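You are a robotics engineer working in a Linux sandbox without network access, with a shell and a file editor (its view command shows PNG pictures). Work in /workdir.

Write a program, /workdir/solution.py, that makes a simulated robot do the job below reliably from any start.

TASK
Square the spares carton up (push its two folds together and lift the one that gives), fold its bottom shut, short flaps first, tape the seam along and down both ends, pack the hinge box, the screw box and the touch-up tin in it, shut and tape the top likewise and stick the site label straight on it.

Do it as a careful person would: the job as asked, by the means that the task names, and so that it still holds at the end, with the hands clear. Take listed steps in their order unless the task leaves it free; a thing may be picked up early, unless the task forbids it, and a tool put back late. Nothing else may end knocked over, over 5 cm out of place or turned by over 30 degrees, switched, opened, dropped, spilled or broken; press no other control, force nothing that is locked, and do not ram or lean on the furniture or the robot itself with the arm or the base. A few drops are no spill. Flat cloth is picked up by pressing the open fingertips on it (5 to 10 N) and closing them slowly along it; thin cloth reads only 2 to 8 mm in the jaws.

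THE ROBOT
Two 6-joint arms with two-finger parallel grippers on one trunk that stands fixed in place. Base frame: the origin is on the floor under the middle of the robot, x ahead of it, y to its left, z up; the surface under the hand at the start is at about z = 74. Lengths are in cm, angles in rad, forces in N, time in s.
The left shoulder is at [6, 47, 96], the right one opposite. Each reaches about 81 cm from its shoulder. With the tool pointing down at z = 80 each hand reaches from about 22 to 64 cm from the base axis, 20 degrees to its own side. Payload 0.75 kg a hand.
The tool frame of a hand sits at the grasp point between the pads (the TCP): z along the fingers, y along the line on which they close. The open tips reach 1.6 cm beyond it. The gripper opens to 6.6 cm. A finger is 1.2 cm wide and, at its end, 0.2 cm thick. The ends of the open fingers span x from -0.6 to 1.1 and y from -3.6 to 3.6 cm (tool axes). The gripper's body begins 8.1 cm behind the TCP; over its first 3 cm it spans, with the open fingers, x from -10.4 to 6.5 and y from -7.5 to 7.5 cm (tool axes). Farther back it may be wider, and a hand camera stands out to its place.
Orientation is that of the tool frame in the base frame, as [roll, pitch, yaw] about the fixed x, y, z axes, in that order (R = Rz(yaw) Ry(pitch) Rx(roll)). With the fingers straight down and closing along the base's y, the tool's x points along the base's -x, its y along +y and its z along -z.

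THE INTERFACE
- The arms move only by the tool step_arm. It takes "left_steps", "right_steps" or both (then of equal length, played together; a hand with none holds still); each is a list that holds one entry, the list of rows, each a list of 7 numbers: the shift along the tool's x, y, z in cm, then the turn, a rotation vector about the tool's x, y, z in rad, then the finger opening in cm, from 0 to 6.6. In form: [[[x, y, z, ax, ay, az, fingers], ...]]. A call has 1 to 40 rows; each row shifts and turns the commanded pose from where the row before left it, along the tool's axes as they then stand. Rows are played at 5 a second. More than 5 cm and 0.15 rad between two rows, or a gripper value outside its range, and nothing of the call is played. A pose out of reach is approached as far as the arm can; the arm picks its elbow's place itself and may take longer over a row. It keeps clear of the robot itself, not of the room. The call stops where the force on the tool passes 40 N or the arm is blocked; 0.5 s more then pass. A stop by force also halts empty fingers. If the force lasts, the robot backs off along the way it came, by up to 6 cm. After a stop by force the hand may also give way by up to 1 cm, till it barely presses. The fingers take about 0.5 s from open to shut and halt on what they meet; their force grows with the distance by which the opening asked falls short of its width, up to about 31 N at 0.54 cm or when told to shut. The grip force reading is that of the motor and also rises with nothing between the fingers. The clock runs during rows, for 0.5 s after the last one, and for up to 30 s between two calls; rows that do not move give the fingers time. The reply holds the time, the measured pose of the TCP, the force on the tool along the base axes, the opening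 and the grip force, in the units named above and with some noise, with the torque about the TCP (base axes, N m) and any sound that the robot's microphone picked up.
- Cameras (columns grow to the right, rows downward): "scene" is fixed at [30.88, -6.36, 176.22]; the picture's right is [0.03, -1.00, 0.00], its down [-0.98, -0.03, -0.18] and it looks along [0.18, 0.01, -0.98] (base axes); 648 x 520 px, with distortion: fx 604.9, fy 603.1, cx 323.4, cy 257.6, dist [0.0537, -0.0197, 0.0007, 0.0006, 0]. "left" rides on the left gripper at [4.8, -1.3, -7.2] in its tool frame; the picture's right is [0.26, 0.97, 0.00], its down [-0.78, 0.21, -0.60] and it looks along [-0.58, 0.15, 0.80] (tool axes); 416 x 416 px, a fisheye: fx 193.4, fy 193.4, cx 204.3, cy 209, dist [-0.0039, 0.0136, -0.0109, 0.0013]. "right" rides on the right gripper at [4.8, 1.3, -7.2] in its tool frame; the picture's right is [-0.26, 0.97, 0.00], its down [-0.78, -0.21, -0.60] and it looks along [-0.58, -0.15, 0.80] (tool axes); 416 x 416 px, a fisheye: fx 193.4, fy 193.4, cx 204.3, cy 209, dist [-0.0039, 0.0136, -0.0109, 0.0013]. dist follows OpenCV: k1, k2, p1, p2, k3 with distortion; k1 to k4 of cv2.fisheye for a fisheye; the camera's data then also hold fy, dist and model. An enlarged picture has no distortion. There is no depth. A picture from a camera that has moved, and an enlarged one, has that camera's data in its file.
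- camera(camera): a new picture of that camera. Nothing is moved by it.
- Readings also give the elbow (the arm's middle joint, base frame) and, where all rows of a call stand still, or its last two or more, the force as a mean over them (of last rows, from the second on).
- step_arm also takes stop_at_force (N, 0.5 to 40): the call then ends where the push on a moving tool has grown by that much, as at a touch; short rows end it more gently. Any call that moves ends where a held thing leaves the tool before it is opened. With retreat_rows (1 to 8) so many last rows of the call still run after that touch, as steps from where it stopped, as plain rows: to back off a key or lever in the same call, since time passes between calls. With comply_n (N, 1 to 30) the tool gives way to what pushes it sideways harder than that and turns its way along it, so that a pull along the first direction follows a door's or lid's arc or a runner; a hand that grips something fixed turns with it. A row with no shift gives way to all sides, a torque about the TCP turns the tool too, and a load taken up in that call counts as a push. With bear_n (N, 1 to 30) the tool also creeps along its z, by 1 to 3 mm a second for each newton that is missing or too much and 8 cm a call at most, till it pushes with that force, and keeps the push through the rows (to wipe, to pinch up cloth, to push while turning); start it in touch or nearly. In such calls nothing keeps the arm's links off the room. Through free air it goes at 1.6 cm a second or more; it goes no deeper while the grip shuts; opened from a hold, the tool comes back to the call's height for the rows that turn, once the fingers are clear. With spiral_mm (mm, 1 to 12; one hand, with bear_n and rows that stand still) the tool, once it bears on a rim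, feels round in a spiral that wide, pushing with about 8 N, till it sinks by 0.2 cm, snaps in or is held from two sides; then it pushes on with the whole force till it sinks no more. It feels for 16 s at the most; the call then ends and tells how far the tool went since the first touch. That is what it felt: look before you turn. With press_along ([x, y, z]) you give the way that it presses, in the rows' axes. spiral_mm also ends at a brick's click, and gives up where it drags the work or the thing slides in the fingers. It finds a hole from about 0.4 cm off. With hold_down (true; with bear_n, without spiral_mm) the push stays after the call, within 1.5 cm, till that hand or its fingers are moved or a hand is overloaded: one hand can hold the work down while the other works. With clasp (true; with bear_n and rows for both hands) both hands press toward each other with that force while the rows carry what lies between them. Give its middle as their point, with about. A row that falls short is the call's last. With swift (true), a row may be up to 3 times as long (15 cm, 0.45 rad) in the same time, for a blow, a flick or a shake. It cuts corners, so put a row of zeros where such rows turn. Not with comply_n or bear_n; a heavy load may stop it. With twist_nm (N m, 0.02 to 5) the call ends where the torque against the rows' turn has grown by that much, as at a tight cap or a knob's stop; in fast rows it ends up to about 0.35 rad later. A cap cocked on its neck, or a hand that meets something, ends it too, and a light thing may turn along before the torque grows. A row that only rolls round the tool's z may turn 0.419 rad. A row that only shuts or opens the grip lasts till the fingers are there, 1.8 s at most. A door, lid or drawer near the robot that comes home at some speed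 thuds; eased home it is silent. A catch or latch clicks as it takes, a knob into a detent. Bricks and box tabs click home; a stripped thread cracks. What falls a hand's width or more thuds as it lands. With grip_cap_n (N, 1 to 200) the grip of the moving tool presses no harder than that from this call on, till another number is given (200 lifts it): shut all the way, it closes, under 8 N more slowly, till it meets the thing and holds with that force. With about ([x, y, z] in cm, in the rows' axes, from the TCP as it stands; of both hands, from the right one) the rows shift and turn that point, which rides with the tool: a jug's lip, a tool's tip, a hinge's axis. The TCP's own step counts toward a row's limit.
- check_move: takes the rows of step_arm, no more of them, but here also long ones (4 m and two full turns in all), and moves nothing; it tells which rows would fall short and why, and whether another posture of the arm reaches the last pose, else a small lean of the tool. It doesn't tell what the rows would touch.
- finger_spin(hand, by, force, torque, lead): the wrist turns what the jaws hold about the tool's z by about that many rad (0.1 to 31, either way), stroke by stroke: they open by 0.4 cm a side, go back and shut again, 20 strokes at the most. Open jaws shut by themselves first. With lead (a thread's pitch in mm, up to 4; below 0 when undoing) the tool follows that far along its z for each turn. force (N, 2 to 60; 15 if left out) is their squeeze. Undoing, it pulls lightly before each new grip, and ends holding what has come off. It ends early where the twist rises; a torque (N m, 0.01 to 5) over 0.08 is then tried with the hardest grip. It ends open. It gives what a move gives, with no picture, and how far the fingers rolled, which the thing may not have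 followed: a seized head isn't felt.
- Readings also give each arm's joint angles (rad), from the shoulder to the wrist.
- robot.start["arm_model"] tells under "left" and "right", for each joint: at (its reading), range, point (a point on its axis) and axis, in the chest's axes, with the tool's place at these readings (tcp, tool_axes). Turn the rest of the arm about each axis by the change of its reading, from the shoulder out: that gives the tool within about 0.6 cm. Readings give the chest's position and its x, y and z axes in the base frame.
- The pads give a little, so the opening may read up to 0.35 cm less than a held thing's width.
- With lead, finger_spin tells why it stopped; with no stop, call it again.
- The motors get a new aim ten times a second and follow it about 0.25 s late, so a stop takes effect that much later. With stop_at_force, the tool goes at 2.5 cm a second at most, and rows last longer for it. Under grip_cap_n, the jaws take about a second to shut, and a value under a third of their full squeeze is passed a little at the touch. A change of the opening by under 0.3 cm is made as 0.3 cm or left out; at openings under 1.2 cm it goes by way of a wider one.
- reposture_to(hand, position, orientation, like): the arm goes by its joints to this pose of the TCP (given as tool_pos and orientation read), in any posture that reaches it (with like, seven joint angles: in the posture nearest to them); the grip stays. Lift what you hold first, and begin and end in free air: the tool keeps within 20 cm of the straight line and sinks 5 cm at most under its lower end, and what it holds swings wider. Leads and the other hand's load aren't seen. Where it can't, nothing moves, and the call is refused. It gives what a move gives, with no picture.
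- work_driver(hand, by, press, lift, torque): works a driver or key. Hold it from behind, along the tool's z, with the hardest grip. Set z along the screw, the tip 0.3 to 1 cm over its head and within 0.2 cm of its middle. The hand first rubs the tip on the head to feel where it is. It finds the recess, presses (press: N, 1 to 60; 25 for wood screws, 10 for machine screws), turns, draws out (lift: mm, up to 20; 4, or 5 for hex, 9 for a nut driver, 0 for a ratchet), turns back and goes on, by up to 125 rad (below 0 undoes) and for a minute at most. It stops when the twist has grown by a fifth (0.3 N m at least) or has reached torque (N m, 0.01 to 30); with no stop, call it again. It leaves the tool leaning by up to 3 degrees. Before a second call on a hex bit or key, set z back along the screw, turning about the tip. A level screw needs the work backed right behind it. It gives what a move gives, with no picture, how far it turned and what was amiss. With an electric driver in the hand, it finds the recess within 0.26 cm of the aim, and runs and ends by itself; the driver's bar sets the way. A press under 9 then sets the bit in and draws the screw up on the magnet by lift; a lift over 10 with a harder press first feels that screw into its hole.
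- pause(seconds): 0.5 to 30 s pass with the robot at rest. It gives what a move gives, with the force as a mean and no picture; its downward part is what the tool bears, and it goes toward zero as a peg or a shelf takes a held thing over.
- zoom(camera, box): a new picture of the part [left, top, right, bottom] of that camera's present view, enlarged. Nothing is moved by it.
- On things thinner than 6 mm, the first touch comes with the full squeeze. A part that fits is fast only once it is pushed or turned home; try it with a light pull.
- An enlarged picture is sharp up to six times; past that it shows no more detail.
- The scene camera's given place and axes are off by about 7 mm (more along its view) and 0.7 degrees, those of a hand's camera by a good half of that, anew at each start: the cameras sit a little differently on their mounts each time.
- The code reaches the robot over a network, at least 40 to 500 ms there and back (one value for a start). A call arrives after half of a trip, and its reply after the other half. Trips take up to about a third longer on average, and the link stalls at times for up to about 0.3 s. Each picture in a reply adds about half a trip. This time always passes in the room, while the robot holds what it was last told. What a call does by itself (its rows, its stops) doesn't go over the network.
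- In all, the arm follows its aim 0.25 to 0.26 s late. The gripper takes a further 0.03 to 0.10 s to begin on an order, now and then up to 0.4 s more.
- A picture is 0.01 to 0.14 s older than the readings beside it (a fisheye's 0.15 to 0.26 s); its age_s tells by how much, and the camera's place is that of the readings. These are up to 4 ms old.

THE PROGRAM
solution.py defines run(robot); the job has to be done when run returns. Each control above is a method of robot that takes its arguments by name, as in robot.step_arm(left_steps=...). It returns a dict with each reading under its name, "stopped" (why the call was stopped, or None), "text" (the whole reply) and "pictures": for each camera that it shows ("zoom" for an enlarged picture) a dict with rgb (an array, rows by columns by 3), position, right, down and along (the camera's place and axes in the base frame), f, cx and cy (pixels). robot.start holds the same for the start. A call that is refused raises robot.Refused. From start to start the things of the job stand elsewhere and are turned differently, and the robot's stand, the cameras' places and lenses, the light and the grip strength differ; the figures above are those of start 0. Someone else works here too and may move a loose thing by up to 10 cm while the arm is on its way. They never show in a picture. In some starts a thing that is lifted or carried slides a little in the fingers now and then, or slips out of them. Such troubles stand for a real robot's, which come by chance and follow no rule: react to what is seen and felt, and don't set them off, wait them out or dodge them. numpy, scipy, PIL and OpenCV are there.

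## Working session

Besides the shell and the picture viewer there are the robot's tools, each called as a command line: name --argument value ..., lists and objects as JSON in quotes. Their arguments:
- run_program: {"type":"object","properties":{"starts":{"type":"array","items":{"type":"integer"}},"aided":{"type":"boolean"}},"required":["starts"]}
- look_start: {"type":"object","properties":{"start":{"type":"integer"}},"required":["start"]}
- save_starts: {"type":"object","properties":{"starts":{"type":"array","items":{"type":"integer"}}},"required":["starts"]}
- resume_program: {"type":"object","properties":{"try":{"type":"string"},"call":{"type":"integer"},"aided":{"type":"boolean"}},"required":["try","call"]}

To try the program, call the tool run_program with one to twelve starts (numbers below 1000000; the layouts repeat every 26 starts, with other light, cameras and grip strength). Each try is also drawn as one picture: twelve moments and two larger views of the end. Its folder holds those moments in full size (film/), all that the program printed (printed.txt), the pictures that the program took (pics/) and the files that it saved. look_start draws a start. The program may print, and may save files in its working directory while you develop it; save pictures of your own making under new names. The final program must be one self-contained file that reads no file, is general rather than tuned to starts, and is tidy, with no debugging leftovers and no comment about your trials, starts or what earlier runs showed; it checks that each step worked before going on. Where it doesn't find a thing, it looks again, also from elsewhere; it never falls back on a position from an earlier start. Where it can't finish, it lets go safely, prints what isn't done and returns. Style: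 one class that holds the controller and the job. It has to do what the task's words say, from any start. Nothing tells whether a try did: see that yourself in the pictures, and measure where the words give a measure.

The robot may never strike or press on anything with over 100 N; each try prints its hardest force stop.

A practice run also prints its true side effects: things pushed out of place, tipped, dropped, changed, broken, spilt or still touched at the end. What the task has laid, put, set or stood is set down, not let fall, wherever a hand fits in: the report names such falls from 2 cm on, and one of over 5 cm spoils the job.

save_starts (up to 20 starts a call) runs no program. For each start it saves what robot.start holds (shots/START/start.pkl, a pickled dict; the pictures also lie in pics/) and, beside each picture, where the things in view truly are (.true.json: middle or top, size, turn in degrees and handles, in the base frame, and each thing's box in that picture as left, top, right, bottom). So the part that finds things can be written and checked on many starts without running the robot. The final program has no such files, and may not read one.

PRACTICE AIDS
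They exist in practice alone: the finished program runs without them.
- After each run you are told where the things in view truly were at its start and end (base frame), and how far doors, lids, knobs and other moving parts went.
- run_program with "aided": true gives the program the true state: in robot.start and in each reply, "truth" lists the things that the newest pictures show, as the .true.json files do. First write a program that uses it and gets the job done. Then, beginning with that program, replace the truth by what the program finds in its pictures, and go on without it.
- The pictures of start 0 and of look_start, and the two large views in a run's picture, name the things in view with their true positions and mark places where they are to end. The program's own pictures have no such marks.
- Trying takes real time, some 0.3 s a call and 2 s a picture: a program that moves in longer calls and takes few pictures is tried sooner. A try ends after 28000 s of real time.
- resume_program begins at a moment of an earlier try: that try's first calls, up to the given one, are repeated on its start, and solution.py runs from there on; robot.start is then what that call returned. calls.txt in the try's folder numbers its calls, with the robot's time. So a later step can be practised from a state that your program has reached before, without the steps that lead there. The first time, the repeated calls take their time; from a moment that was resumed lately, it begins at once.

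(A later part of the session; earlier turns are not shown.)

```bash
cd /workdir/runs; for d in 061_start26 061_start29; do echo $d; tail -n +3 $d/log.txt | grep -v 'survey:\|view_from' | cut -c1-200 | tail -n $([ $d = 061_start26 ] && echo 75 || echo 28); done; tail -12 061_start43/log.txt | cut -c1-200
```

```text
061_start26
  find flat  share 1.00 [ 51.3 -10.3   0.5] true [ 50.  -11.5   0. ]
  find flat  share 1.00 [ 51.3 -10.3   0.6] true [ 50.  -11.5   0. ]
  find label  share 0.74 [60.7 13.5  0.5] true [60.5 13.   0. ]
  find gun  share 0.76 [ 51.4 -52.8   5.7] true [ 50.9 -53.3   5. ]
  find hinge box  share 0.83 [ 45.9  22.5 269.8] true [ 45.9  22.  -91. ]
  find screw box  share 0.86 [ 46.4   9.7 335.3] true [ 46.3   9.3 -25. ]
  find tin  share 0.70 [33.7  8.9  0. ] true [  33.6    8.6 -113. ]
       T bbf=0 rbf=-0 bw=178 | spares [50.0, -11.5, 74.2] y-90.0 t0 | inside [45.5, -11.5, 82.8] y-90.0 tNone
== survey call 51 t 110
#### plan () t=110 cpu=10
       T bbf=0 rbf=-0 bw=178 | spares [50.0, -11.5, 74.2] y-90.0 t0 | inside [45.5, -11.5, 82.8] y-90.0 tNone
== plan call 51 t 110
(np.float64(30.5), np.float64(45.25)) {('shut', 'inverted'): array([ 43.36, -11.  , 160.43]), ('shut', 'upright'): array([ 44., -10., 158.]), 'square': array([ 46.71, -13.65,  -6.12]), ('crease', 'inv
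#### make_room () t=110 cpu=14
[52] hover:1439 L p[45.4 22.7 84.6] e[-0.4  0.2 -0.8] F[-6.  3.  1.] w6.6
  find hinge box  share 1.00 [ 45.8  22.4 269.6] true [ 45.9  22.  -91. ]
[54] pick:1455 L p[45.8 22.4 76.3] e[-0.  -0.  -0.1] F[ 2. -1.  2.] w6.6
[55] pick:1455 L p[45.8 22.5 76.2] e[-0.   0.  -0.2] F[-0. -0.  3.] w5.11
[56] pick:1461 L p[45.7 22.4 84.5] e[-0.1 -0.1  0.1] F[ 1. -1. -6.] w5.11
[57] put:1465 L p[46.1 26.9 83.5] e[-0.4  0.1 -0.7] F[ 7. -4. -5.] w5.11
[58] put:1467 L p[46.5 26.8 78.2] e[-0.   0.1  0. ] F[ 1. -1. -0.] w5.11
[59] put:1467 L p[46.4 26.8 76.2] e[-0.1  0.1 -0.1] F[ 0. -0.  1.] w5.11
[60] put:1469 L p[46.4 26.9 76.1] e[-0.1  0.2 -0.2] F[0. 0. 1.] w6.31
[61] put:1469 L p[46.4 26.8 84.3] e[-0.1  0.1  0.1] F[ 1. -0. -4.] w6.31
  find hinge box  share 0.95 [46.3 26.8  0.2] true [46.6 26.4  0. ]
[63] hover:1439 L p[45.7  9.9 84.3] e[-0.6  0.2 -1.1] F[-7.  6. -0.] w6.6
  find screw box  share 1.00 [ 46.3   9.4 334.7] true [ 46.3   9.3 -25. ]
[65] pick:1455 L p[46.5  9.4 76.4] e[ 0.2 -0.  -0. ] F[0. 0. 2.] w6.6
[66] pick:1455 L p[46.5  9.5 76.1] e[ 0.2  0.  -0.3] F[ 2. -1.  1.] w4.72
[67] pick:1461 L p[46.6  9.4 84.9] e[ 0.3 -0.   0.5] F[ 1. -2. -5.] w4.72
[68] put:1465 L p[60.1 27.3 83.2] e[-0.5  0.4 -1. ] F[-12.   5.  -1.] w4.72
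[69] put:1467 L p[60.5 27.  77.7] e[-0.2  0.1 -0.5] F[ 0. -0.  0.] w4.72
[70] put:1467 L p[60.4 27.  76.1] e[-0.3  0.1 -0.2] F[-10.   5.   8.] w4.72
[71] put:1469 L p[60.5 26.9 75.6] e[-0.2  0.1 -0.7] F[-1. -0.  2.] w5.92
[72] put:1469 L p[60.8 26.9 84. ] e[ 0.1 -0.  -0.1] F[ 2. -0. -4.] w5.92
  find screw box  share 0.84 [60.1 26.9 -0.2] true [60.2 26.4  0. ]
[74] hover:1439 L p[33.2  9.3 84.6] e[-0.4  0.4 -0.8] F[1. 0. 2.] w6.6
  find tin  share 1.00 [33.5  8.9  0. ] true [  33.6    8.6 -113. ]
[76] pick:1455 L p[33.5  8.8 76.3] e[-0.  -0.1 -0.1] F[ 0. -1.  3.] w6.6
[77] pick:1455 L p[33.5  8.8 76.3] e[-0.  -0.1 -0.1] F[ 0. -1.  3.] w4.99
[78] pick:1461 L p[33.7  8.6 84.7] e[ 0.1 -0.3  0.3] F[-0. -0. -5.] w4.99
[79] put:1465 L p[36.2 36.7 83.9] e[-0.2  0.  -0.3] F[ 5. -2. -3.] w4.99
[80] put:1467 L p[36.3 36.8 78. ] e[-0.2  0.1 -0.2] F[ 1. -1.  2.] w4.99
[81] put:1467 L p[36.3 36.7 76.2] e[-0.1  0.1 -0.2] F[1. 0. 1.] w4.99
[82] put:1469 L p[36.3 36.7 76.1] e[-0.2  0.1 -0.3] F[-1.  1.  1.] w6.19
[83] put:1469 L p[36.4 36.7 84.3] e[-0.1  0.   0. ] F[ 1. -1. -4.] w6.19
  find tin  share 1.00 [36.4 36.7  0. ] true [  36.7   36.4 -113. ]
       T bbf=0 rbf=-0 bw=178 | spares [50.0, -11.5, 74.2] y-90.0 t0 | inside [45.5, -11.5, 82.8] y-90.0 tNone
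== make_room call 84 t 177
#### square_up () t=177 cpu=15
  find flat  share 1.00 [ 50.2 -10.9   0.5] true [ 50.  -11.5   0. ]
[86] bring_flat:1488 L p[47.9  3.9 80.5] e[-0.7  0.2 -1.2] F[-7.  7.  2.] w4.99
[87] bring_flat:1488 R p[ 48.7 -42.1  81.2] e[-0.3 -0.1 -0.5] F[-5. -1.  0.] w5.0
[88] bring_flat:1488 L p[48.9  3.2 75.6] e[ 0.3  1.  -0.2] F[-9. 13. 12.] w4.91 R p[ 48.6 -42.   75.7] e[-0.4 -1.5 -0.1] F[-18.  -8.  20.] w4.78
[89] bring_flat:1488 L p[48.9  2.6 75.6] e[ 0.3  0.5 -0.3] F[-7. 12.  8.] w4.99 R p[ 48.6 -42.   75.7] e[-0.3 -1.4 -0.1] F[-14. -11.  22.] w4.75
[90] bring_flat:1488 L p[47.4  0.2 75.6] e[ 0.8  0.7 -0.2] F[-6. 14.  8.] w5.0 R p[ 41.9 -42.4  75.7] e[-0.1  0.5 -0. ] F[ 6. -1. -4.] w5.0
[91] bring_flat:1488 L p[47.4  0.2 75.6] e[ 0.8  0.7 -0.2] F[4. 1. 6.] w5.02 R p[ 41.9 -42.8  75.7] e[-0.1  0.1 -0. ] F[ 4.  2. -4.] w5.0
[92] bring_flat:1488 L p[46.3  1.  81.9] e[-0.5  0.  -0.8] F[ 2. -2. -4.] w4.99 R p[ 41.7 -44.5  82.4] e[-0.2 -0.1 -0.2] F[-1.  1. -4.] w5.0
[93] bring_flat:1490 L p[ 31.3  42.2 110.1] e[-0.   0.  -0.6] F[ 4. -2.  2.] w4.99
[94] bring_flat:1490 R p[ 31.3 -42.4 111.2] e[ 0.2 -0.1 -0.3] F[ 1.  1. -3.] w5.0
  find flat  share 1.00 [ 47.7 -13.2  -5. ] true [ 47.4 -13.7  -5. ]
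  find flat  share 1.00 [ 47.7 -13.1  -5. ] true [ 47.4 -13.7  -5. ]
  tight square_up:1497 r5gun#4=-0.2
[97] square_up:1497 L p[46.8  1.1 80.5] e[-0.6 -0.1 -1.2] F[-8.  8.  2.] w3.98
[98] square_up:1497 R p[ 43.1 -44.6  81.1] e[-0.3  0.1 -0.6] F[ 0. -0.  2.] w4.0
[99] square_up:1497 L p[46.7  1.2 76. ] e[-0.8  0.1 -1.2] F[ 1. -1.  2.] w3.98 R p[ 43.  -44.6  76.7] e[-0.5  0.  -0.5] F[-0.  0.  2.] w4.0
[100] square_up:1497 L p[47.   1.1 75.6] e[-0.5  0.   0.4] F[-15.  16.  20.] w3.79 R p[ 43.  -44.7  75.5] e[-0.4 -0.1  0.2] F[-18.  -1.  26.] w3.79
[101] square_up:1497 L p[47.9  0.5 75.6] e[0.6 0.7 0.4] F[-13.  16.  19.] w3.84 R p[ 43.3 -44.4  76.3] e[-0.1 -0.  -0.1] F[ 5. -1. -4.] w4.0
[102] square_up:1497 R p[ 43.2 -43.4  75.6] e[-0.4 -0.3 -0.4] F[-2. -3.  6.] w3.96
  NOTE 103 stopped in row 10 (left hand): the arm was blocked (hand on something outside); the commanded pose is now the measured one
[103] square_up:1497 L p[48.1  0.3 75.6] e[0. 0. 0.] F[-4.  4.  3.] w4.01 R p[ 43.2 -43.3  75.6] e[0. 0. 0.] F[-2. -0.  2.] w3.98
FAILED RuntimeError('a move ended early: stopped in row 10 (left hand): the arm was blocked (hand on something outside); the commanded pose is now the measured one') [('stage_', 1711), ('square_up', 1
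       T bbf=0 fbf=0 lbf=0 rbf=-0 btf=0 ftf=0 ltf=0 bw=178 lw=2 | inside [43.2, -13.0, 82.9] y-96.0 tNone
061_start29
       T bbf=0 rbf=-0 btf=0 rtf=-0 bw=178 rw=2 | spares [42.2, -6.6, 74.2] y-102.0 t0
== survey call 50 t 105
#### plan () t=105 cpu=10
       T bbf=0 rbf=-0 btf=0 rtf=-0 bw=178 rw=2 | spares [42.2, -6.6, 74.2] y-102.0 t0
== plan call 50 t 105
(np.float64(25.25), np.float64(49.75)) {('shut', 'inverted'): array([ 42., -11., 160.]), ('shut', 'upright'): array([ 43.99, -10.  , 158.  ]), 'square': array([44.19, -7.28, -5.34]), ('crease', 'inver
#### make_room () t=105 cpu=13
[51] hover:1439 L p[41.6 27.1 84.9] e[-0.1  0.1 -0.5] F[-4.  3.  1.] w6.6
  find hinge box  share 1.00 [ 41.6  26.8 295.4] true [ 42.3  26.4 -65. ]
[53] pick:1455 L p[41.3 26.8 76.2] e[-0.3 -0.  -0.2] F[1. 0. 2.] w6.6
[54] pick:1455 L p[41.3 26.8 76.2] e[-0.3 -0.  -0.2] F[0. 1. 2.] w5.08
[55] pick:1461 L p[41.6 26.7 84.5] e[-0.  -0.2  0.1] F[-0. -0. -6.] w5.08
[56] put:1465 L p[42.8 31.  83.8] e[-0.4  0.  -0.4] F[ 6. -3. -5.] w5.08
[57] put:1467 L p[43.  31.2 78. ] e[-0.1  0.2 -0.2] F[ 1. -1.  0.] w5.08
[58] put:1467 L p[43.  31.2 76.2] e[-0.1  0.2 -0.2] F[-3.  1.  7.] w5.08
[59] put:1469 L p[42.9 31.2 75.9] e[-0.2  0.3 -0.4] F[-0. -1.  2.] w6.28
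[60] put:1469 L p[43.1 31.2 84.1] e[-0.1  0.2 -0. ] F[-0.  1. -4.] w6.28
  find hinge box  share 0.74 [42.9 31.2 -0.3] true [43.6 30.6 -1. ]
       T bbf=0 fbf=0 lbf=0 rbf=-0 ftf=0 ltf=0 bw=178 lw=2 rw=2 | spares [42.2, -6.6, 74.2] y-102.0 t0
== make_room call 61 t 133
#### square_up () t=133 cpu=13
  find flat  share 0.96 [ 42.2  -6.  -11. ] true [ 42.2  -6.6 -12. ]
[63] bring_flat:1488 L p[43.   9.1 80.9] e[-0.6  0.5 -0.8] F[-5.  4.  1.] w5.11
[64] bring_flat:1488 R p[ 34.3 -36.3  81.2] e[-0.5 -0.  -0.5] F[ 2. -0.  2.] w4.99
  NOTE 65 stopped in row 7 (right hand): the force on the tool passed its limit at 40 N (the readings are from after the stop); the commanded pose is now the measured one
[65] bring_flat:1488 L p[43.6  8.5 75.6] e[0. 0. 0.] F[-5.  6.  4.] w5.06 R p[ 34.5 -36.2  75.7] e[0. 0. 0.] F[-4.  0.  9.] w4.9
FAILED RuntimeError('a move ended early: stopped in row 7 (right hand): the force on the tool passed its limit at 40 N (the readings are from after the stop); the commanded pose is now the measured on
       T bbf=0 fbf=0 lbf=0 rbf=-0 ltf=0 rtf=-0 bw=178 lw=2 rw=2 | spares [42.2, -6.6, 74.2] y-102.0 t0 | inside [37.9, -5.7, 82.8] y-102.0 tNone
  find flat  share 1.00 [ 44.5 -12.4  -4.1] true [ 44.4 -12.4  -4. ]
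  tight square_up:1497 r3gun#15=-0.4 c5leaflet=-0.5 c12label=0.0 c12leaflet=-0.5
[76] square_up:1497 L p[43.4  2.1 80.6] e[-0.6  0.3 -1.1] F[-7.  6.  1.] w4.01
[77] square_up:1497 R p[ 40.5 -43.9  81.2] e[-0.3  0.  -0.5] F[0. 0. 2.] w4.0
[78] square_up:1497 L p[43.4  2.1 76.1] e[-0.6  0.3 -1.1] F[ 1. -0.  1.] w4.01 R p[ 40.4 -44.   76.8] e[-0.3 -0.  -0.4] F[1. 0. 3.] w4.0
[79] square_up:1497 L p[43.6  2.1 75.6] e[-0.4  0.2  0.4] F[-16.  19.  24.] w3.81 R p[ 41.1 -44.1  75.8] e[ 0.4 -0.2  0.5] F[-11.   2.  26.] w4.0
[80] square_up:1497 L p[44.5  1.4 75.6] e[0.6 0.9 0.4] F[-14.  19.  22.] w3.85 R p[ 40.6 -43.8  76.2] e[-0.2 -0.  -0.2] F[ 5. -1. -4.] w4.0
[81] square_up:1497 R p[ 40.8 -43.   75.8] e[-0.1 -0.5 -0.2] F[-0. -4. 11.] w4.0
  NOTE 82 stopped in row 10 (left hand): the arm was blocked (hand on something outside); the commanded pose is now the measured one
[82] square_up:1497 L p[44.8  1.1 75.6] e[0. 0. 0.] F[ 4. -4.  4.] w4.05 R p[ 40.8 -42.6  75.8] e[0. 0. 0.] F[ 0. -1.  1.] w4.0
FAILED RuntimeError('a move ended early: stopped in row 10 (left hand): the arm was blocked (hand on something outside); the commanded pose is now the measured one') [('stage_', 1711), ('square_up', 1
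       T bbf=0 fbf=0 lbf=0 rbf=-0 btf=0 ftf=0 ltf=0 bw=178 lw=2 rw=2 | inside [40.2, -11.8, 82.9] y-95.0 tNone
```

```bash
cd /workdir/dev; ls; grep -l "arc\|lever" *.py; ls ../runs | head -40 | tr '\n' ' '
```

```text
base.py
calib.py
calib2.py
dev.py
dry.py
e1.py
e10.py
e11.py
e12.py
e13.py
e14.py
e15.py
e16.py
e17.py
e18.py
e19.py
e2.py
e20.py
e21.py
e22.py
e23.py
e24.py
e25.py
e26.py
e27.py
e28.py
e29.py
e3.py
e30.py
e31.py
e32.py
e33.py
e34.py
e35.py
e36.py
e37.py
e38.py
e39.py
e4.py
e40.py
e41.py
e42.py
e43.py
e44.py
e5.py
e6.py
e7.py
e8.py
e9.py
kin.py
layouts.py
lib.py
mk.py
plan.py
stiff.py
t1.py
t2.py
t2lib.py
viz.py
base.py
e14.py
e15.py
e23.py
e8.py
viz.py
003_start1 003_start11 003_start6 003_start8 004_start1 005_start3 006_start3 007_start0 007_start26 008_start1 008_start10 009_start26 010_start26 011_start26 012_start26 013_start26 014_start26 015_start26 016_start26 017_start26 018_start26 019_start26 020_start26 021_start26 022_start26 023_start26 024_start26 025_start26 026_start26 027_start26 028_start26 029_start26 030_start26 031_start26 032_start26 033_start26 034_start26 035_start26 036_start26 037_start26 
```

```bash
cd /workdir/dev; cat e7.py e8.py; for r in 011 012 013 014 015; do echo == $r; cut -c1-190 ../runs/${r}_start26/log.txt | head -40; done
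```

```text
def run(robot):
    b=Exp(robot).setup('/workdir/runs/010_start26/s1.pkl')
    b.sent['right']=shifted(b.sent['right'],-1.9*Z)
    aL,aR=rad(20),rad(28)
    O,u,v=frame_of(b)
    P=lambda a,c,w:O+a*u+c*v+w*Z
    def RL(a): return frame_zx(-Z*math.cos(a)-v*math.sin(a), -v)
    def RR(a): return frame_zx(-Z*math.cos(a)+v*math.sin(a), v)
    def left(vv,w,a,uu=0): return tip_pose(P(uu,vv,w),RL(a),(-0.6,0,1.6))
    def right(vv,w,a): return tip_pose(P(0,vv,w),RR(a),(-0.6,0,1.6))
    b.move(left=b.posture('left',left(14,8,aL)),right=b.posture('right',right(-31.5,8,aR)),jaws={'right':4,'left':4})
    b.move(left=left(13.6,2,aL),right=right(-31.5,2,aR))
    b.move(left=left(13.6,-0.6,aL),right=right(-31.5,-0.5,aR),speed=3); b.st('down')
    b.move(left=left(12.6,-0.6,aL,-0.8),right=right(-31.5,1,aR),speed=3); b.st('down')
    for w in (0.3,0.5,0.7,0.9):
        b.log('--- w',w)
        b.move(right=right(-31,w,aR),speed=3)
        b.move(right=right(-25.5,w,aR),speed=3); b.st('push'); b.pic('right'); b.angles()
        b.move(right=right(-25.5,w+1.5,aR),speed=3); b.st('lift'); b.pic('left'); b.angles()
        if b.things['left wall']['now']>5: break
        b.move(right=[right(-25.5,w,aR),right(-31,w,aR),right(-31,2,aR)],speed=5)
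    b.save('s2')
def run(robot):
    b=Exp(robot).setup('/workdir/runs/014_start26/s2.pkl')
    O,u,v=frame_of(b)
    P=lambda a,c,w:O+a*u+c*v+w*Z
    def RL(a): return frame_zx(-Z*math.cos(a)-v*math.sin(a), -v)
    def RR(a): return frame_zx(-Z*math.cos(a)+v*math.sin(a), v)
    def left(vv,w,a,uu=0): return tip_pose(P(uu,vv,w),RL(a),(-0.6,0,1.6))
    def right(vv,w,a): return tip_pose(P(0,vv,w),RR(a),(0.6,0,1.6))
    def arc(ph,sq,dn,a):
        f=rad(ph); return right(-12-17*math.cos(f)+sq,0.4+17*math.sin(f)-dn,rad(a))
    b.move(right=arc(12,0.8,0,28),speed=4); b.st('12'); b.pic('right'); b.angles()
    b.move(right=arc(25,0.3,0.3,28),left=left(13.0,-0.2,rad(40)),speed=4); b.st('25'); b.pic('right'); b.angles()
    for ph in (45,60,75,90):
        b.move(right=arc(ph,0.0,0.8,28),speed=5); b.st(f'{ph}'); b.pic('left' if ph%30 else 'right'); b.angles()
    b.save('s3')
    b.goto('right',shifted(b.aim('right'),-6*v),speed=2); b.st('released'); b.pic(); b.angles()
    b.call('pause',seconds=10); b.pic(); b.angles()
== 011
[24] above L p[44.6  5.6 77. ] e[-0.2 -0.   0.1] F[-3.  3.  3.] w4.99 R p[ 40.5 -40.4  77.7] e[ 0.  -0.4  0.1] F[1. 0. 2.] w5.0
[25] down L p[44.9  5.5 75.7] e[ 0.1 -0.1  0.8] F[-10.  12.  14.] w4.99 R p[ 40.5 -40.2  75.7] e[-0.  -0.2  0. ] F[1. 0. 2.] w5.0
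[26] touch L p[45.7  5.3 75.6] e[1.  0.9 0.8] F[-8. 15. 15.] w5.06 R p[ 40.7 -38.8  75.7] e[-0.  -0.3  0. ] F[-6. -2.  2.] w5.0
      bbf=0 fbf=0 lbf=0 btf=0 ftf=0 ltf=0 bw=178 lw=2 | spares carton [43.7, -9.1, 74.2] y-95.0 t0 | inside [39.3, -8.6, 82.8] y-95.0 tNone
saved s1 call 28
[29] push L p[46.1  5.  75.6] e[1.5 1.3 0.8] F[-10.  16.  18.] w5.1 R p[ 40.8 -38.1  75.7] e[ 0.  -0.8 -0. ] F[-6. -6.  4.] w5.02
      bbf=0 fbf=0 lbf=0 btf=0 ftf=0 ltf=0 bw=178 lw=2 | spares carton [44.0, -8.4, 74.2] y-96.0 t0 | inside [39.6, -8.0, 82.8] y-96.0 tNone
[31] phi 10 L p[46.1  4.9 75.6] e[1.5 1.2 0.8] F[-8. 14. 16.] w5.05 R p[ 41.  -38.1  77.8] e[ 0.2 -1.1  0.1] F[-1. -4. -4.] w5.0
      bbf=0 fbf=0 lbf=0 btf=0 ftf=0 ltf=0 bw=178 lw=2 | spares carton [44.1, -8.5, 74.8] y-96.0 t3 | inside [39.7, -7.6, 83.5] y-96.0 tNone
[33] phi 20 L p[46.1  4.7 75.7] e[1.5 1.  0.8] F[-3.  9. 12.] w5.0 R p[ 41.  -36.5  80.7] e[ 0.1 -0.2  0.2] F[ 0. -0. -5.] w5.0
      bbf=0 fbf=0 lbf=0 btf=0 ftf=0 ltf=0 bw=178 lw=2 | spares carton [44.1, -8.8, 74.2] y-96.0 t0 | inside [39.7, -8.3, 82.8] y-96.0 tNone
[35] phi 30 L p[46.1  4.7 75.7] e[1.5 1.  0.8] F[-2.  8. 12.] w5.0 R p[ 41.1 -36.   83.3] e[ 0.1 -0.3  0.1] F[-1. -0. -4.] w5.0
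      bbf=0 fbf=0 lbf=0 btf=0 ftf=0 ltf=0 bw=178 lw=2 | spares carton [44.1, -8.8, 74.2] y-96.0 t0 | inside [39.7, -8.3, 82.8] y-96.0 tNone
[37] phi 45 L p[46.1  4.6 75.7] e[1.5 0.9 0.8] F[-4.  7. 12.] w4.99 R p[ 41.4 -33.4  86.8] e[ 0.1 -0.3  0.1] F[ 0. -0. -4.] w5.0
      bbf=0 fbf=0 lbf=0 btf=0 ftf=0 ltf=0 bw=178 lw=2 | spares carton [44.1, -8.8, 74.2] y-96.0 t0 | inside [39.7, -8.3, 82.8] y-96.0 tNone
[39] phi 60 L p[46.1  4.6 75.7] e[1.5 0.9 0.8] F[-3.  8. 11.] w4.99 R p[ 41.6 -29.9  89.4] e[ 0.  -0.4  0. ] F[-4. -2. -0.] w5.0
      bbf=0 fbf=0 lbf=0 btf=0 ftf=0 ltf=0 bw=178 lw=2 | spares carton [44.1, -8.8, 74.2] y-96.0 t0 | inside [39.7, -8.3, 82.8] y-96.0 tNone
[41] phi 75 L p[46.1  4.6 75.7] e[1.5 0.9 0.8] F[-3.  8. 11.] w4.99 R p[ 42.1 -25.8  90.9] e[ 0.1 -0.3 -0.2] F[-5. -4. -1.] w5.0
      bbf=0 fbf=0 lbf=0 btf=0 ftf=0 ltf=0 bw=178 lw=2 | spares carton [44.1, -8.8, 74.2] y-96.0 t0 | inside [39.7, -8.4, 82.8] y-96.0 tNone
[43] phi 90 L p[46.1  4.6 75.7] e[1.5 0.9 0.8] F[-2.  8. 12.] w4.99 R p[ 42.4 -21.5  91.3] e[-0.1 -0.4 -0.4] F[-5. -4.  0.] w5.0
      bbf=0 fbf=0 lbf=0 btf=0 ftf=0 ltf=0 bw=178 lw=2 | spares carton [44.1, -8.8, 74.2] y-96.0 t0 | inside [39.7, -8.4, 82.8] y-96.0 tNone
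saved s2 call 44
[45] released L p[46.1  4.6 75.7] e[1.5 0.9 0.9] F[-3.  8. 12.] w4.99 R p[ 41.8 -29.4  91.6] e[ 0.2 -0.4 -0.1] F[ 6.  4. -1.] w5.0
      bbf=0 fbf=0 lbf=0 btf=0 ftf=0 ltf=0 bw=178 lw=2 | spares carton [44.1, -8.8, 74.2] y-96.0 t0 | inside [39.7, -8.4, 82.8] y-96.0 tNone
      bbf=0 fbf=0 lbf=0 btf=0 ftf=0 ltf=0 bw=178 lw=2 | spares carton [44.1, -8.8, 74.2] y-96.0 t0 | inside [39.7, -8.4, 82.8] y-96.0 tNone
== 012
[24] above L p[44.4  4.7 77.7] e[-0.3 -0.1  0. ] F[-5.  4.  2.] w4.99 R p[ 40.4 -40.8  77.8] e[-0.  -0.2  0.1] F[1. 0. 2.] w4.0
[25] down L p[44.6  4.6 75.7] e[-0.1 -0.1  0.3] F[-7.  8.  7.] w4.96 R p[ 40.2 -40.8  75.7] e[-0.3 -0.2 -0.1] F[-3.  0.  3.] w4.0
[26] touch L p[44.8  4.6 75.7] e[ 0.1 -0.1  0.3] F[-4.  6.  5.] w4.99 R p[ 41.  -38.9  75.7] e[ 0.2 -0.9 -0.1] F[-4. -3.  2.] w4.0
      bbf=0 fbf=0 lbf=0 rbf=-0 btf=0 ftf=0 ltf=0 rtf=-0 bw=178 lw=2 rw=2 | spares carton [43.7, -8.8, 74.2] y-97.0 t0 | inside [39.3, -8.3, 82.8] y-97.0 tNone
saved s1 call 28
[29] push L p[45.5  5.3 75.8] e[0.8 0.6 0.3] F[-4. 10.  9.] w5.03 R p[ 41.3 -38.1  75.7] e[ 0.4 -2.1 -0.1] F[ -4. -11.   1.] w4.0
      bbf=0 fbf=0 lbf=0 rbf=-0 btf=0 ftf=0 ltf=0 rtf=-0 bw=178 lw=2 | spares carton [44.4, -8.2, 74.3] y-97.0 t0 | inside [40.0, -7.6, 82.9] y-97.0 tNone
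[31] phi 5 L p[45.6  5.5 75.8] e[0.9 0.7 0.3] F[-6. 11. 11.] w5.04 R p[ 41.6 -38.   76.4] e[ 0.7 -2.3  0.1] F[ -2. -12.  -5.] w3.98
      bbf=0 fbf=0 lbf=0 rbf=-0 btf=0 ftf=0 ltf=0 rtf=-0 bw=178 lw=2 rw=2 | spares carton [44.6, -8.1, 74.5] y-97.0 t1 | inside [40.2, -7.3, 83.1] y-97.0 tNone
[33] phi 10 L p[45.7  5.5 75.8] e[0.9 0.8 0.3] F[-6. 11. 10.] w5.05 R p[ 41.7 -37.9  77.9] e[ 0.7 -2.4  0.1] F[ -3. -12.  -5.] w3.98
      bbf=0 fbf=0 lbf=0 rbf=-0 btf=0 ftf=0 ltf=0 rtf=-0 bw=178 lw=2 rw=2 | spares carton [44.6, -8.0, 74.9] y-97.0 t3 | inside [40.2, -7.0, 83.6] y-97.0 tNone
[35] phi 20 L p[45.7  5.5 75.8] e[1.  0.8 0.3] F[-5. 12. 11.] w5.06 R p[ 41.9 -37.6  80.7] e[ 0.8 -2.9  0. ] F[ -2. -13.  -3.] w3.98
      bbf=0 fbf=0 lbf=0 rbf=-0 btf=0 ftf=0 ltf=0 rtf=-0 bw=178 lw=2 rw=2 | spares carton [44.7, -7.9, 75.7] y-96.0 t7 | inside [40.4, -6.3, 84.3] y-96.0 tNone
[37] phi 30 L p[45.7  5.6 75.8] e[1.  0.8 0.3] F[-5. 11. 10.] w5.05 R p[ 41.7 -37.1  83.4] e[ 0.7 -2.3  0.1] F[-2. -9. -3.] w3.98
      bbf=0 fbf=0 lbf=0 rbf=-0 btf=0 ftf=0 ltf=0 rtf=-0 bw=178 lw=2 rw=2 | spares carton [44.6, -7.8, 76.5] y-97.0 t11 | inside [40.4, -5.6, 85.0] y-97.0 tNone
[39] phi 45 L p[45.8  5.7 75.7] e[1.1 1.  0.3] F[-7. 12. 13.] w5.06 R p[ 42.6 -36.2  86.9] e[ 1.2 -4.1  0.1] F[ -2. -19.   2.] w3.98
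      bbf=0 fbf=0 lbf=0 rbf=-0 btf=0 ftf=0 ltf=0 rtf=-0 bw=178 lw=2 rw=2 | spares carton [45.0, -7.4, 77.6] y-96.0 t16 | inside [40.8, -4.6, 85.9] y-96.0 tNone
  NOTE 41 stopped in row 5 (right hand): the arm was blocked (hand on something outside); the commanded pose is now the measured one
[41] phi 60 L p[46.5  6.5 75.8] e[0. 0. 0.] F[1. 1. 2.] w5.0 R p[ 43.8 -34.8  89.5] e[0. 0. 0.] F[ 2. -1.  1.] w4.0
      bbf=0 fbf=0 lbf=0 rbf=-0 btf=0 ftf=0 ltf=0 rtf=-0 bw=178 lw=2 rw=2 | spares carton [45.8, -6.6, 78.0] y-95.0 t19 | inside [41.6, -3.4, 86.2] y-95.0 tNone
[43] phi 75 L p[46.5  6.4 75.8] e[-0. -0. -0.] F[ 2. -0.  0.] w4.99 R p[ 42.1 -24.6  91. ] e[-0.1 -0.1 -0.3] F[-5. -2. -1.] w4.0
      bbf=0 fbf=-0 lbf=0 btf=0 ftf=-0 ltf=0 bw=178 lw=2 | spares carton [45.8, -7.4, 74.2] y-95.0 t0 | inside [41.3, -7.0, 82.9] y-95.0 tNone
[45] phi 90 L p[46.5  6.4 75.8] e[-0. -0. -0.] F[ 1. -0. -0.] w4.99 R p[ 42.6 -20.3  91.4] e[-0.1 -0.2 -0.4] F[-5. -3.  0.] w4.0
      bbf=0 fbf=-0 lbf=0 btf=0 ftf=-0 ltf=0 bw=178 lw=2 | spares carton [45.8, -7.4, 74.2] y-95.0 t0 | inside [41.3, -7.0, 82.9] y-95.0 tNone
saved s2 call 46
[47] released L p[46.5  6.4 75.8] e[-0. -0. -0.] F[ 2. -1. -0.] w4.99 R p[ 41.6 -28.1  91.7] e[-0.2 -0.  -0.1] F[ 6.  2. -1.] w4.0
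      bbf=0 fbf=-0 lbf=0 btf=0 ftf=-0 ltf=0 bw=178 lw=2 | spares carton [45.8, -7.4, 74.2] y-95.0 t0 | inside [41.3, -7.0, 82.9] y-95.0 tNone
      bbf=0 fbf=-0 lbf=0 btf=0 ftf=-0 ltf=0 bw=178 lw=2 | spares carton [45.8, -7.4, 74.2] y-95.0 t0 | inside [41.3, -7.0, 82.9] y-95.0 tNone
== 013
--- variant 35 0
[25] down L p[45.1  5.7 75.8] e[-0.2 -0.1  0. ] F[-6.  5.  4.] w3.98 R p[ 40.6 -40.2  75.8] e[ 0.  -0.4 -0. ] F[1. 0. 2.] w4.0
[26] push 2 L p[46.5  4.3 75.9] e[1.5 2.  0.1] F[-8. 18. 10.] w4.06 R p[ 41.  -38.5  75.7] e[ 0.1 -2.2 -0.1] F[ -8. -13.   5.] w4.01
      bbf=0.0 fbf=0.0 lbf=0.0 btf=0.0 ftf=0.0 ltf=0.0 bw=178.0 lw=2.0 | spares carton [44.5, -8.9, 74.2] y-97.0 t0 | inside [40.1, -8.4, 82.8] y-97.0 tNone
  NOTE 28 stopped in row 3 (left hand): the force on the tool passed its limit at 44 N (the readings are from after the stop); the commanded pose is now the measured one
[28] push 4 L p[46.8  4.1 76. ] e[0. 0. 0.] F[ 7. -4.  2.] w3.98 R p[ 41.3 -38.6  75.7] e[0. 0. 0.] F[ 2.  1. -0.] w4.0
      bbf=0.0 fbf=0.0 lbf=0.0 btf=0.0 ftf=0.0 ltf=0.0 bw=178.0 lw=2.0 | spares carton [44.8, -9.0, 74.2] y-97.0 t0 | inside [40.4, -8.5, 82.8] y-97.0 tNone
[30] lift L p[48.3  5.7 76. ] e[1.4 1.6 0. ] F[5. 5. 7.] w4.02 R p[ 41.4 -36.8  78.5] e[ 0.3 -2.5 -0.1] F[ -2. -12.  -4.] w3.98
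      bbf=0.0 fbf=0.0 lbf=0.0 btf=0.0 ftf=0.0 ltf=0.0 bw=177.9 lw=2.1 | spares carton [45.9, -7.5, 75.0] y-99.0 t4 | inside [41.6, -6.2, 83.7] y-99.0 tNone
--- variant 10 -10
[38] down L p[47.5  7.3 75.9] e[-0.3  0.2  0.1] F[-6.  6.  7.] w3.95 R p[ 40.5 -37.1  75.7] e[-0.4  0.   0.1] F[-2.  0. 14.] w4.01
[39] push 2 L p[48.8  5.6 75.9] e[1.5 1.9 0.1] F[-7. 14.  4.] w4.0 R p[ 41.  -36.7  75.8] e[-0.4 -3.   0.1] F[-19. -19.  19.] w3.83
      bbf=0.0 fbf=0.0 lbf=0.0 btf=0.0 ftf=0.0 ltf=0.0 bw=178.0 lw=2.0 | spares carton [46.0, -7.2, 74.2] y-99.0 t0 | inside [41.6, -6.4, 82.9] y-99.0 tNone
  NOTE 41 stopped in row 3 (right hand): the force on the tool passed its limit at 40 N (the readings are from after the stop); the commanded pose is now the measured one
[41] push 4 L p[49.4  5.5 75.9] e[0. 0. 0.] F[ 9. -7.  3.] w3.98 R p[ 41.  -36.7  75.8] e[0. 0. 0.] F[-4.  0.  8.] w3.89
      bbf=0.0 fbf=0.0 lbf=0.0 btf=0.0 ftf=0.0 ltf=0.0 bw=178.0 lw=2.0 | inside [42.0, -6.5, 82.8] y-100.0 tNone
[43] lift L p[50.5  6.9 76. ] e[1.2 1.4 0. ] F[ 6. -0.  4.] w3.98 R p[ 42.3 -34.9  78.3] e[ 0.5 -3.1 -0.1] F[ -1. -15.  -3.] w4.0
      bbf=0.0 fbf=0.0 lbf=0.0 btf=0.0 ftf=0.0 ltf=0.0 bw=178.0 lw=2.0 | inside [43.2, -4.6, 83.4] y-100.0 tNone
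--- variant 10 8
[51] down L p[48.5  8.5 75.9] e[-0.1  0.1  0.1] F[1. 2. 3.] w3.98 R p[ 41.2 -36.6  75.7] e[-0.3 -0.1 -0.2] F[-1. -1.  2.] w4.0
[52] push 2 L p[49.8  7.2 75.9] e[1.7 2.3 0.1] F[-10.  18.   6.] w3.95 R p[ 42.3 -35.1  75.6] e[ 0.3 -2.1 -0.3] F[ -8. -13.   3.] w4.01
      bbf=0.0 fbf=0.0 lbf=0.0 btf=0.1 ftf=-0.0 ltf=0.0 bw=178.0 lw=2.0 | inside [42.8, -5.0, 83.0] y-100.0 tNone
[54] push 4 L p[51.3  7.3 75.9] e[3.6 4.4 0.1] F[-9. 24.  8.] w4.03 R p[ 43.  -34.8  75.6] e[ 0.6 -3.8 -0.3] F[-12. -20.   7.] w4.02
      bbf=0.0 fbf=0.0 lbf=0.0 btf=0.1 ftf=-0.0 ltf=0.0 bw=178.0 lw=2.0 | inside [44.0, -4.8, 83.0] y-101.0 tNone
[56] lift L p[51.3  7.3 75.9] e[3.6 4.4 0.1] F[-10.  23.   7.] w4.03 R p[ 43.1 -34.7  78.5] e[ 0.8 -3.7 -0.2] F[ -4. -17.  -4.] w4.02
      bbf=0.0 fbf=0.0 lbf=0.0 btf=0.1 ftf=-0.0 ltf=0.0 bw=178.0 lw=2.0 | inside [44.2, -4.2, 83.8] y-101.0 tNone
--- variant -5 -5
[64] down L p[48.4  8.  76. ] e[-0.2  0.   0.3] F[-4.  4.  8.] w3.94 R p[ 41.5 -36.1  75.7] e[-0.1 -0.1 -0.1] F[-2. -0.  5.] w4.01
== 014
[25] down L p[44.9  4.5 75.8] e[-0.2  0.   0.7] F[-12.  13.  16.] w3.86 R p[ 40.4 -40.9  75.5] e[-0.  -0.3  0.3] F[-12.  -2.  18.] w3.88
[26] down L p[45.   4.4 75.9] e[0.7 0.9 0.8] F[-4.  8. 17.] w3.86 R p[ 40.7 -40.9  77.1] e[ 0.3 -0.3  0.4] F[ 4.  0. -4.] w4.0
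--- w 0.3
[28] push L p[45.6  4.8 75.8] e[1.3 1.2 0.7] F[-1. 10. 16.] w4.0 R p[ 41.9 -38.6  75.9] e[ 0.8 -4.  -0.1] F[ -9. -21.  11.] w4.04
      fbf=0.0 lbf=0.0 rbf=-0.0 btf=0.0 ftf=0.0 ltf=0.0 rtf=-0.0 bw=178.0 lw=2.0 rw=2.0 | spares carton [44.2, -8.4, 74.2] y-96.0 t0 | inside [39.8, -8.0, 82.9] y-96.0 tNone
[30] lift L p[45.6  4.8 75.8] e[1.3 1.3 0.7] F[-3. 10. 14.] w3.98 R p[ 42.2 -38.5  77.6] e[ 1.1 -3.8  0.2] F[  2. -19.  -4.] w4.01
      bbf=0.0 fbf=0.0 lbf=0.0 rbf=-0.0 btf=0.0 ftf=0.2 ltf=0.0 rtf=-0.0 bw=172.2 lw=7.8 rw=7.8 | spares carton [44.3, -8.4, 74.2] y-96.0 t0 | inside [39.9, -8.0, 82.9] y-96.0 tNone
saved s2 call 31
== 015
[32] 12 L p[45.6  4.8 75.8] e[1.3 1.2 0.7] F[-2.  7. 14.] w3.98 R p[ 41.5 -38.3  79.3] e[ 0.2 -0.9  0.2] F[-1. -4. -4.] w4.0
      bbf=0.0 fbf=0.0 lbf=0.0 rbf=-0.0 btf=0.0 ftf=0.2 ltf=0.0 rtf=-0.0 bw=171.7 lw=8.3 rw=8.3 | spares carton [44.3, -8.5, 74.6] y-96.0 t2 | inside [39.9, -7.7, 83.3] y-96.0 tNone
[34] 25 L p[46.2  5.6 75.7] e[0.4 0.6 0.3] F[1. 1. 5.] w3.98 R p[ 41.6 -37.3  82.6] e[ 0.2 -0.6  0.2] F[-1. -4. -5.] w4.0
      bbf=0.0 fbf=0.0 lbf=0.0 rbf=-0.0 btf=0.0 ftf=0.2 ltf=0.0 rtf=-0.0 bw=173.5 lw=6.5 rw=6.5 | spares carton [44.9, -7.8, 76.0] y-96.0 t7 | inside [40.6, -6.3, 84.7] y-96.0 tNone
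[36] 45 L p[46.4  5.9 75.7] e[0.6 0.8 0.2] F[1. 3. 5.] w3.98 R p[ 42.2 -35.3  86.8] e[ 0.5 -1.7  0.1] F[-1. -5. -4.] w4.0
      bbf=0.0 fbf=0.0 lbf=0.0 rbf=-0.0 btf=0.0 ftf=0.2 ltf=0.0 rtf=-0.0 bw=151.9 lw=28.1 rw=28.1 | spares carton [45.6, -7.7, 75.5] y-97.0 t5 | inside [41.3, -6.5, 84.2] y-97.0 tNone
[38] 60 L p[46.4  5.9 75.7] e[0.6 0.8 0.3] F[0. 2. 5.] w3.98 R p[ 42.3 -30.8  89.5] e[ 0.2 -0.6  0.1] F[ 0. -3. -4.] w4.0
      bbf=0.0 fbf=0.0 lbf=0.0 rbf=-0.0 btf=0.0 ftf=0.2 ltf=0.0 rtf=-0.0 bw=125.7 lw=54.3 rw=54.3 | spares carton [45.6, -7.8, 74.6] y-97.0 t0 | inside [41.2, -7.3, 83.3] y-97.0 tNone
[40] 75 L p[46.4  5.9 75.7] e[0.6 0.8 0.3] F[1. 2. 4.] w3.98 R p[ 42.9 -26.9  91.2] e[ 0.4 -0.8  0.1] F[-6. -5.  5.] w4.0
      bbf=0.0 fbf=0.0 lbf=0.0 rbf=-0.0 btf=0.0 ftf=0.2 ltf=0.0 rtf=-0.0 bw=109.2 lw=70.8 rw=70.8 | spares carton [45.6, -7.9, 74.4] y-97.0 t1 | inside [41.1, -7.5, 83.1] y-97.0 tNone
[42] 90 L p[46.4  5.9 75.7] e[0.6 0.9 0.2] F[0. 3. 4.] w3.98 R p[ 43.6 -21.8  92.3] e[ 0.6 -0.1  0.6] F[-3. -3. 13.] w4.01
      bbf=0.0 fbf=0.0 lbf=0.0 rbf=-0.0 btf=0.0 ftf=0.2 ltf=0.0 rtf=-0.0 bw=90.8 lw=89.2 rw=89.2 | spares carton [45.6, -7.9, 74.5] y-97.0 t1 | inside [41.1, -7.6, 83.1] y-97.0 tNone
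saved s3 call 43
[44] released L p[46.4  5.9 75.7] e[0.6 0.8 0.3] F[-0.  4.  6.] w3.98 R p[ 42.3 -27.8  91.7] e[-0.1 -0.1  0. ] F[ 5.  1. -1.] w4.0
      bbf=0.0 fbf=0.3 lbf=0.0 rbf=-0.0 btf=0.0 ftf=0.2 ltf=0.0 rtf=-0.0 bw=156.9 lw=23.1 rw=23.1 | spares carton [45.6, -7.9, 74.3] y-96.0 t1 | inside [41.2, -7.5, 83.0] y-96.0 tNone
      bbf=0.0 fbf=0.3 lbf=0.0 rbf=-0.0 btf=0.0 ftf=0.2 ltf=0.0 rtf=-0.0 bw=156.9 lw=23.1 rw=23.1 | spares carton [45.6, -7.9, 74.3] y-96.0 t1 | inside [41.1, -7.5, 83.0] y-96.0 tNone
```

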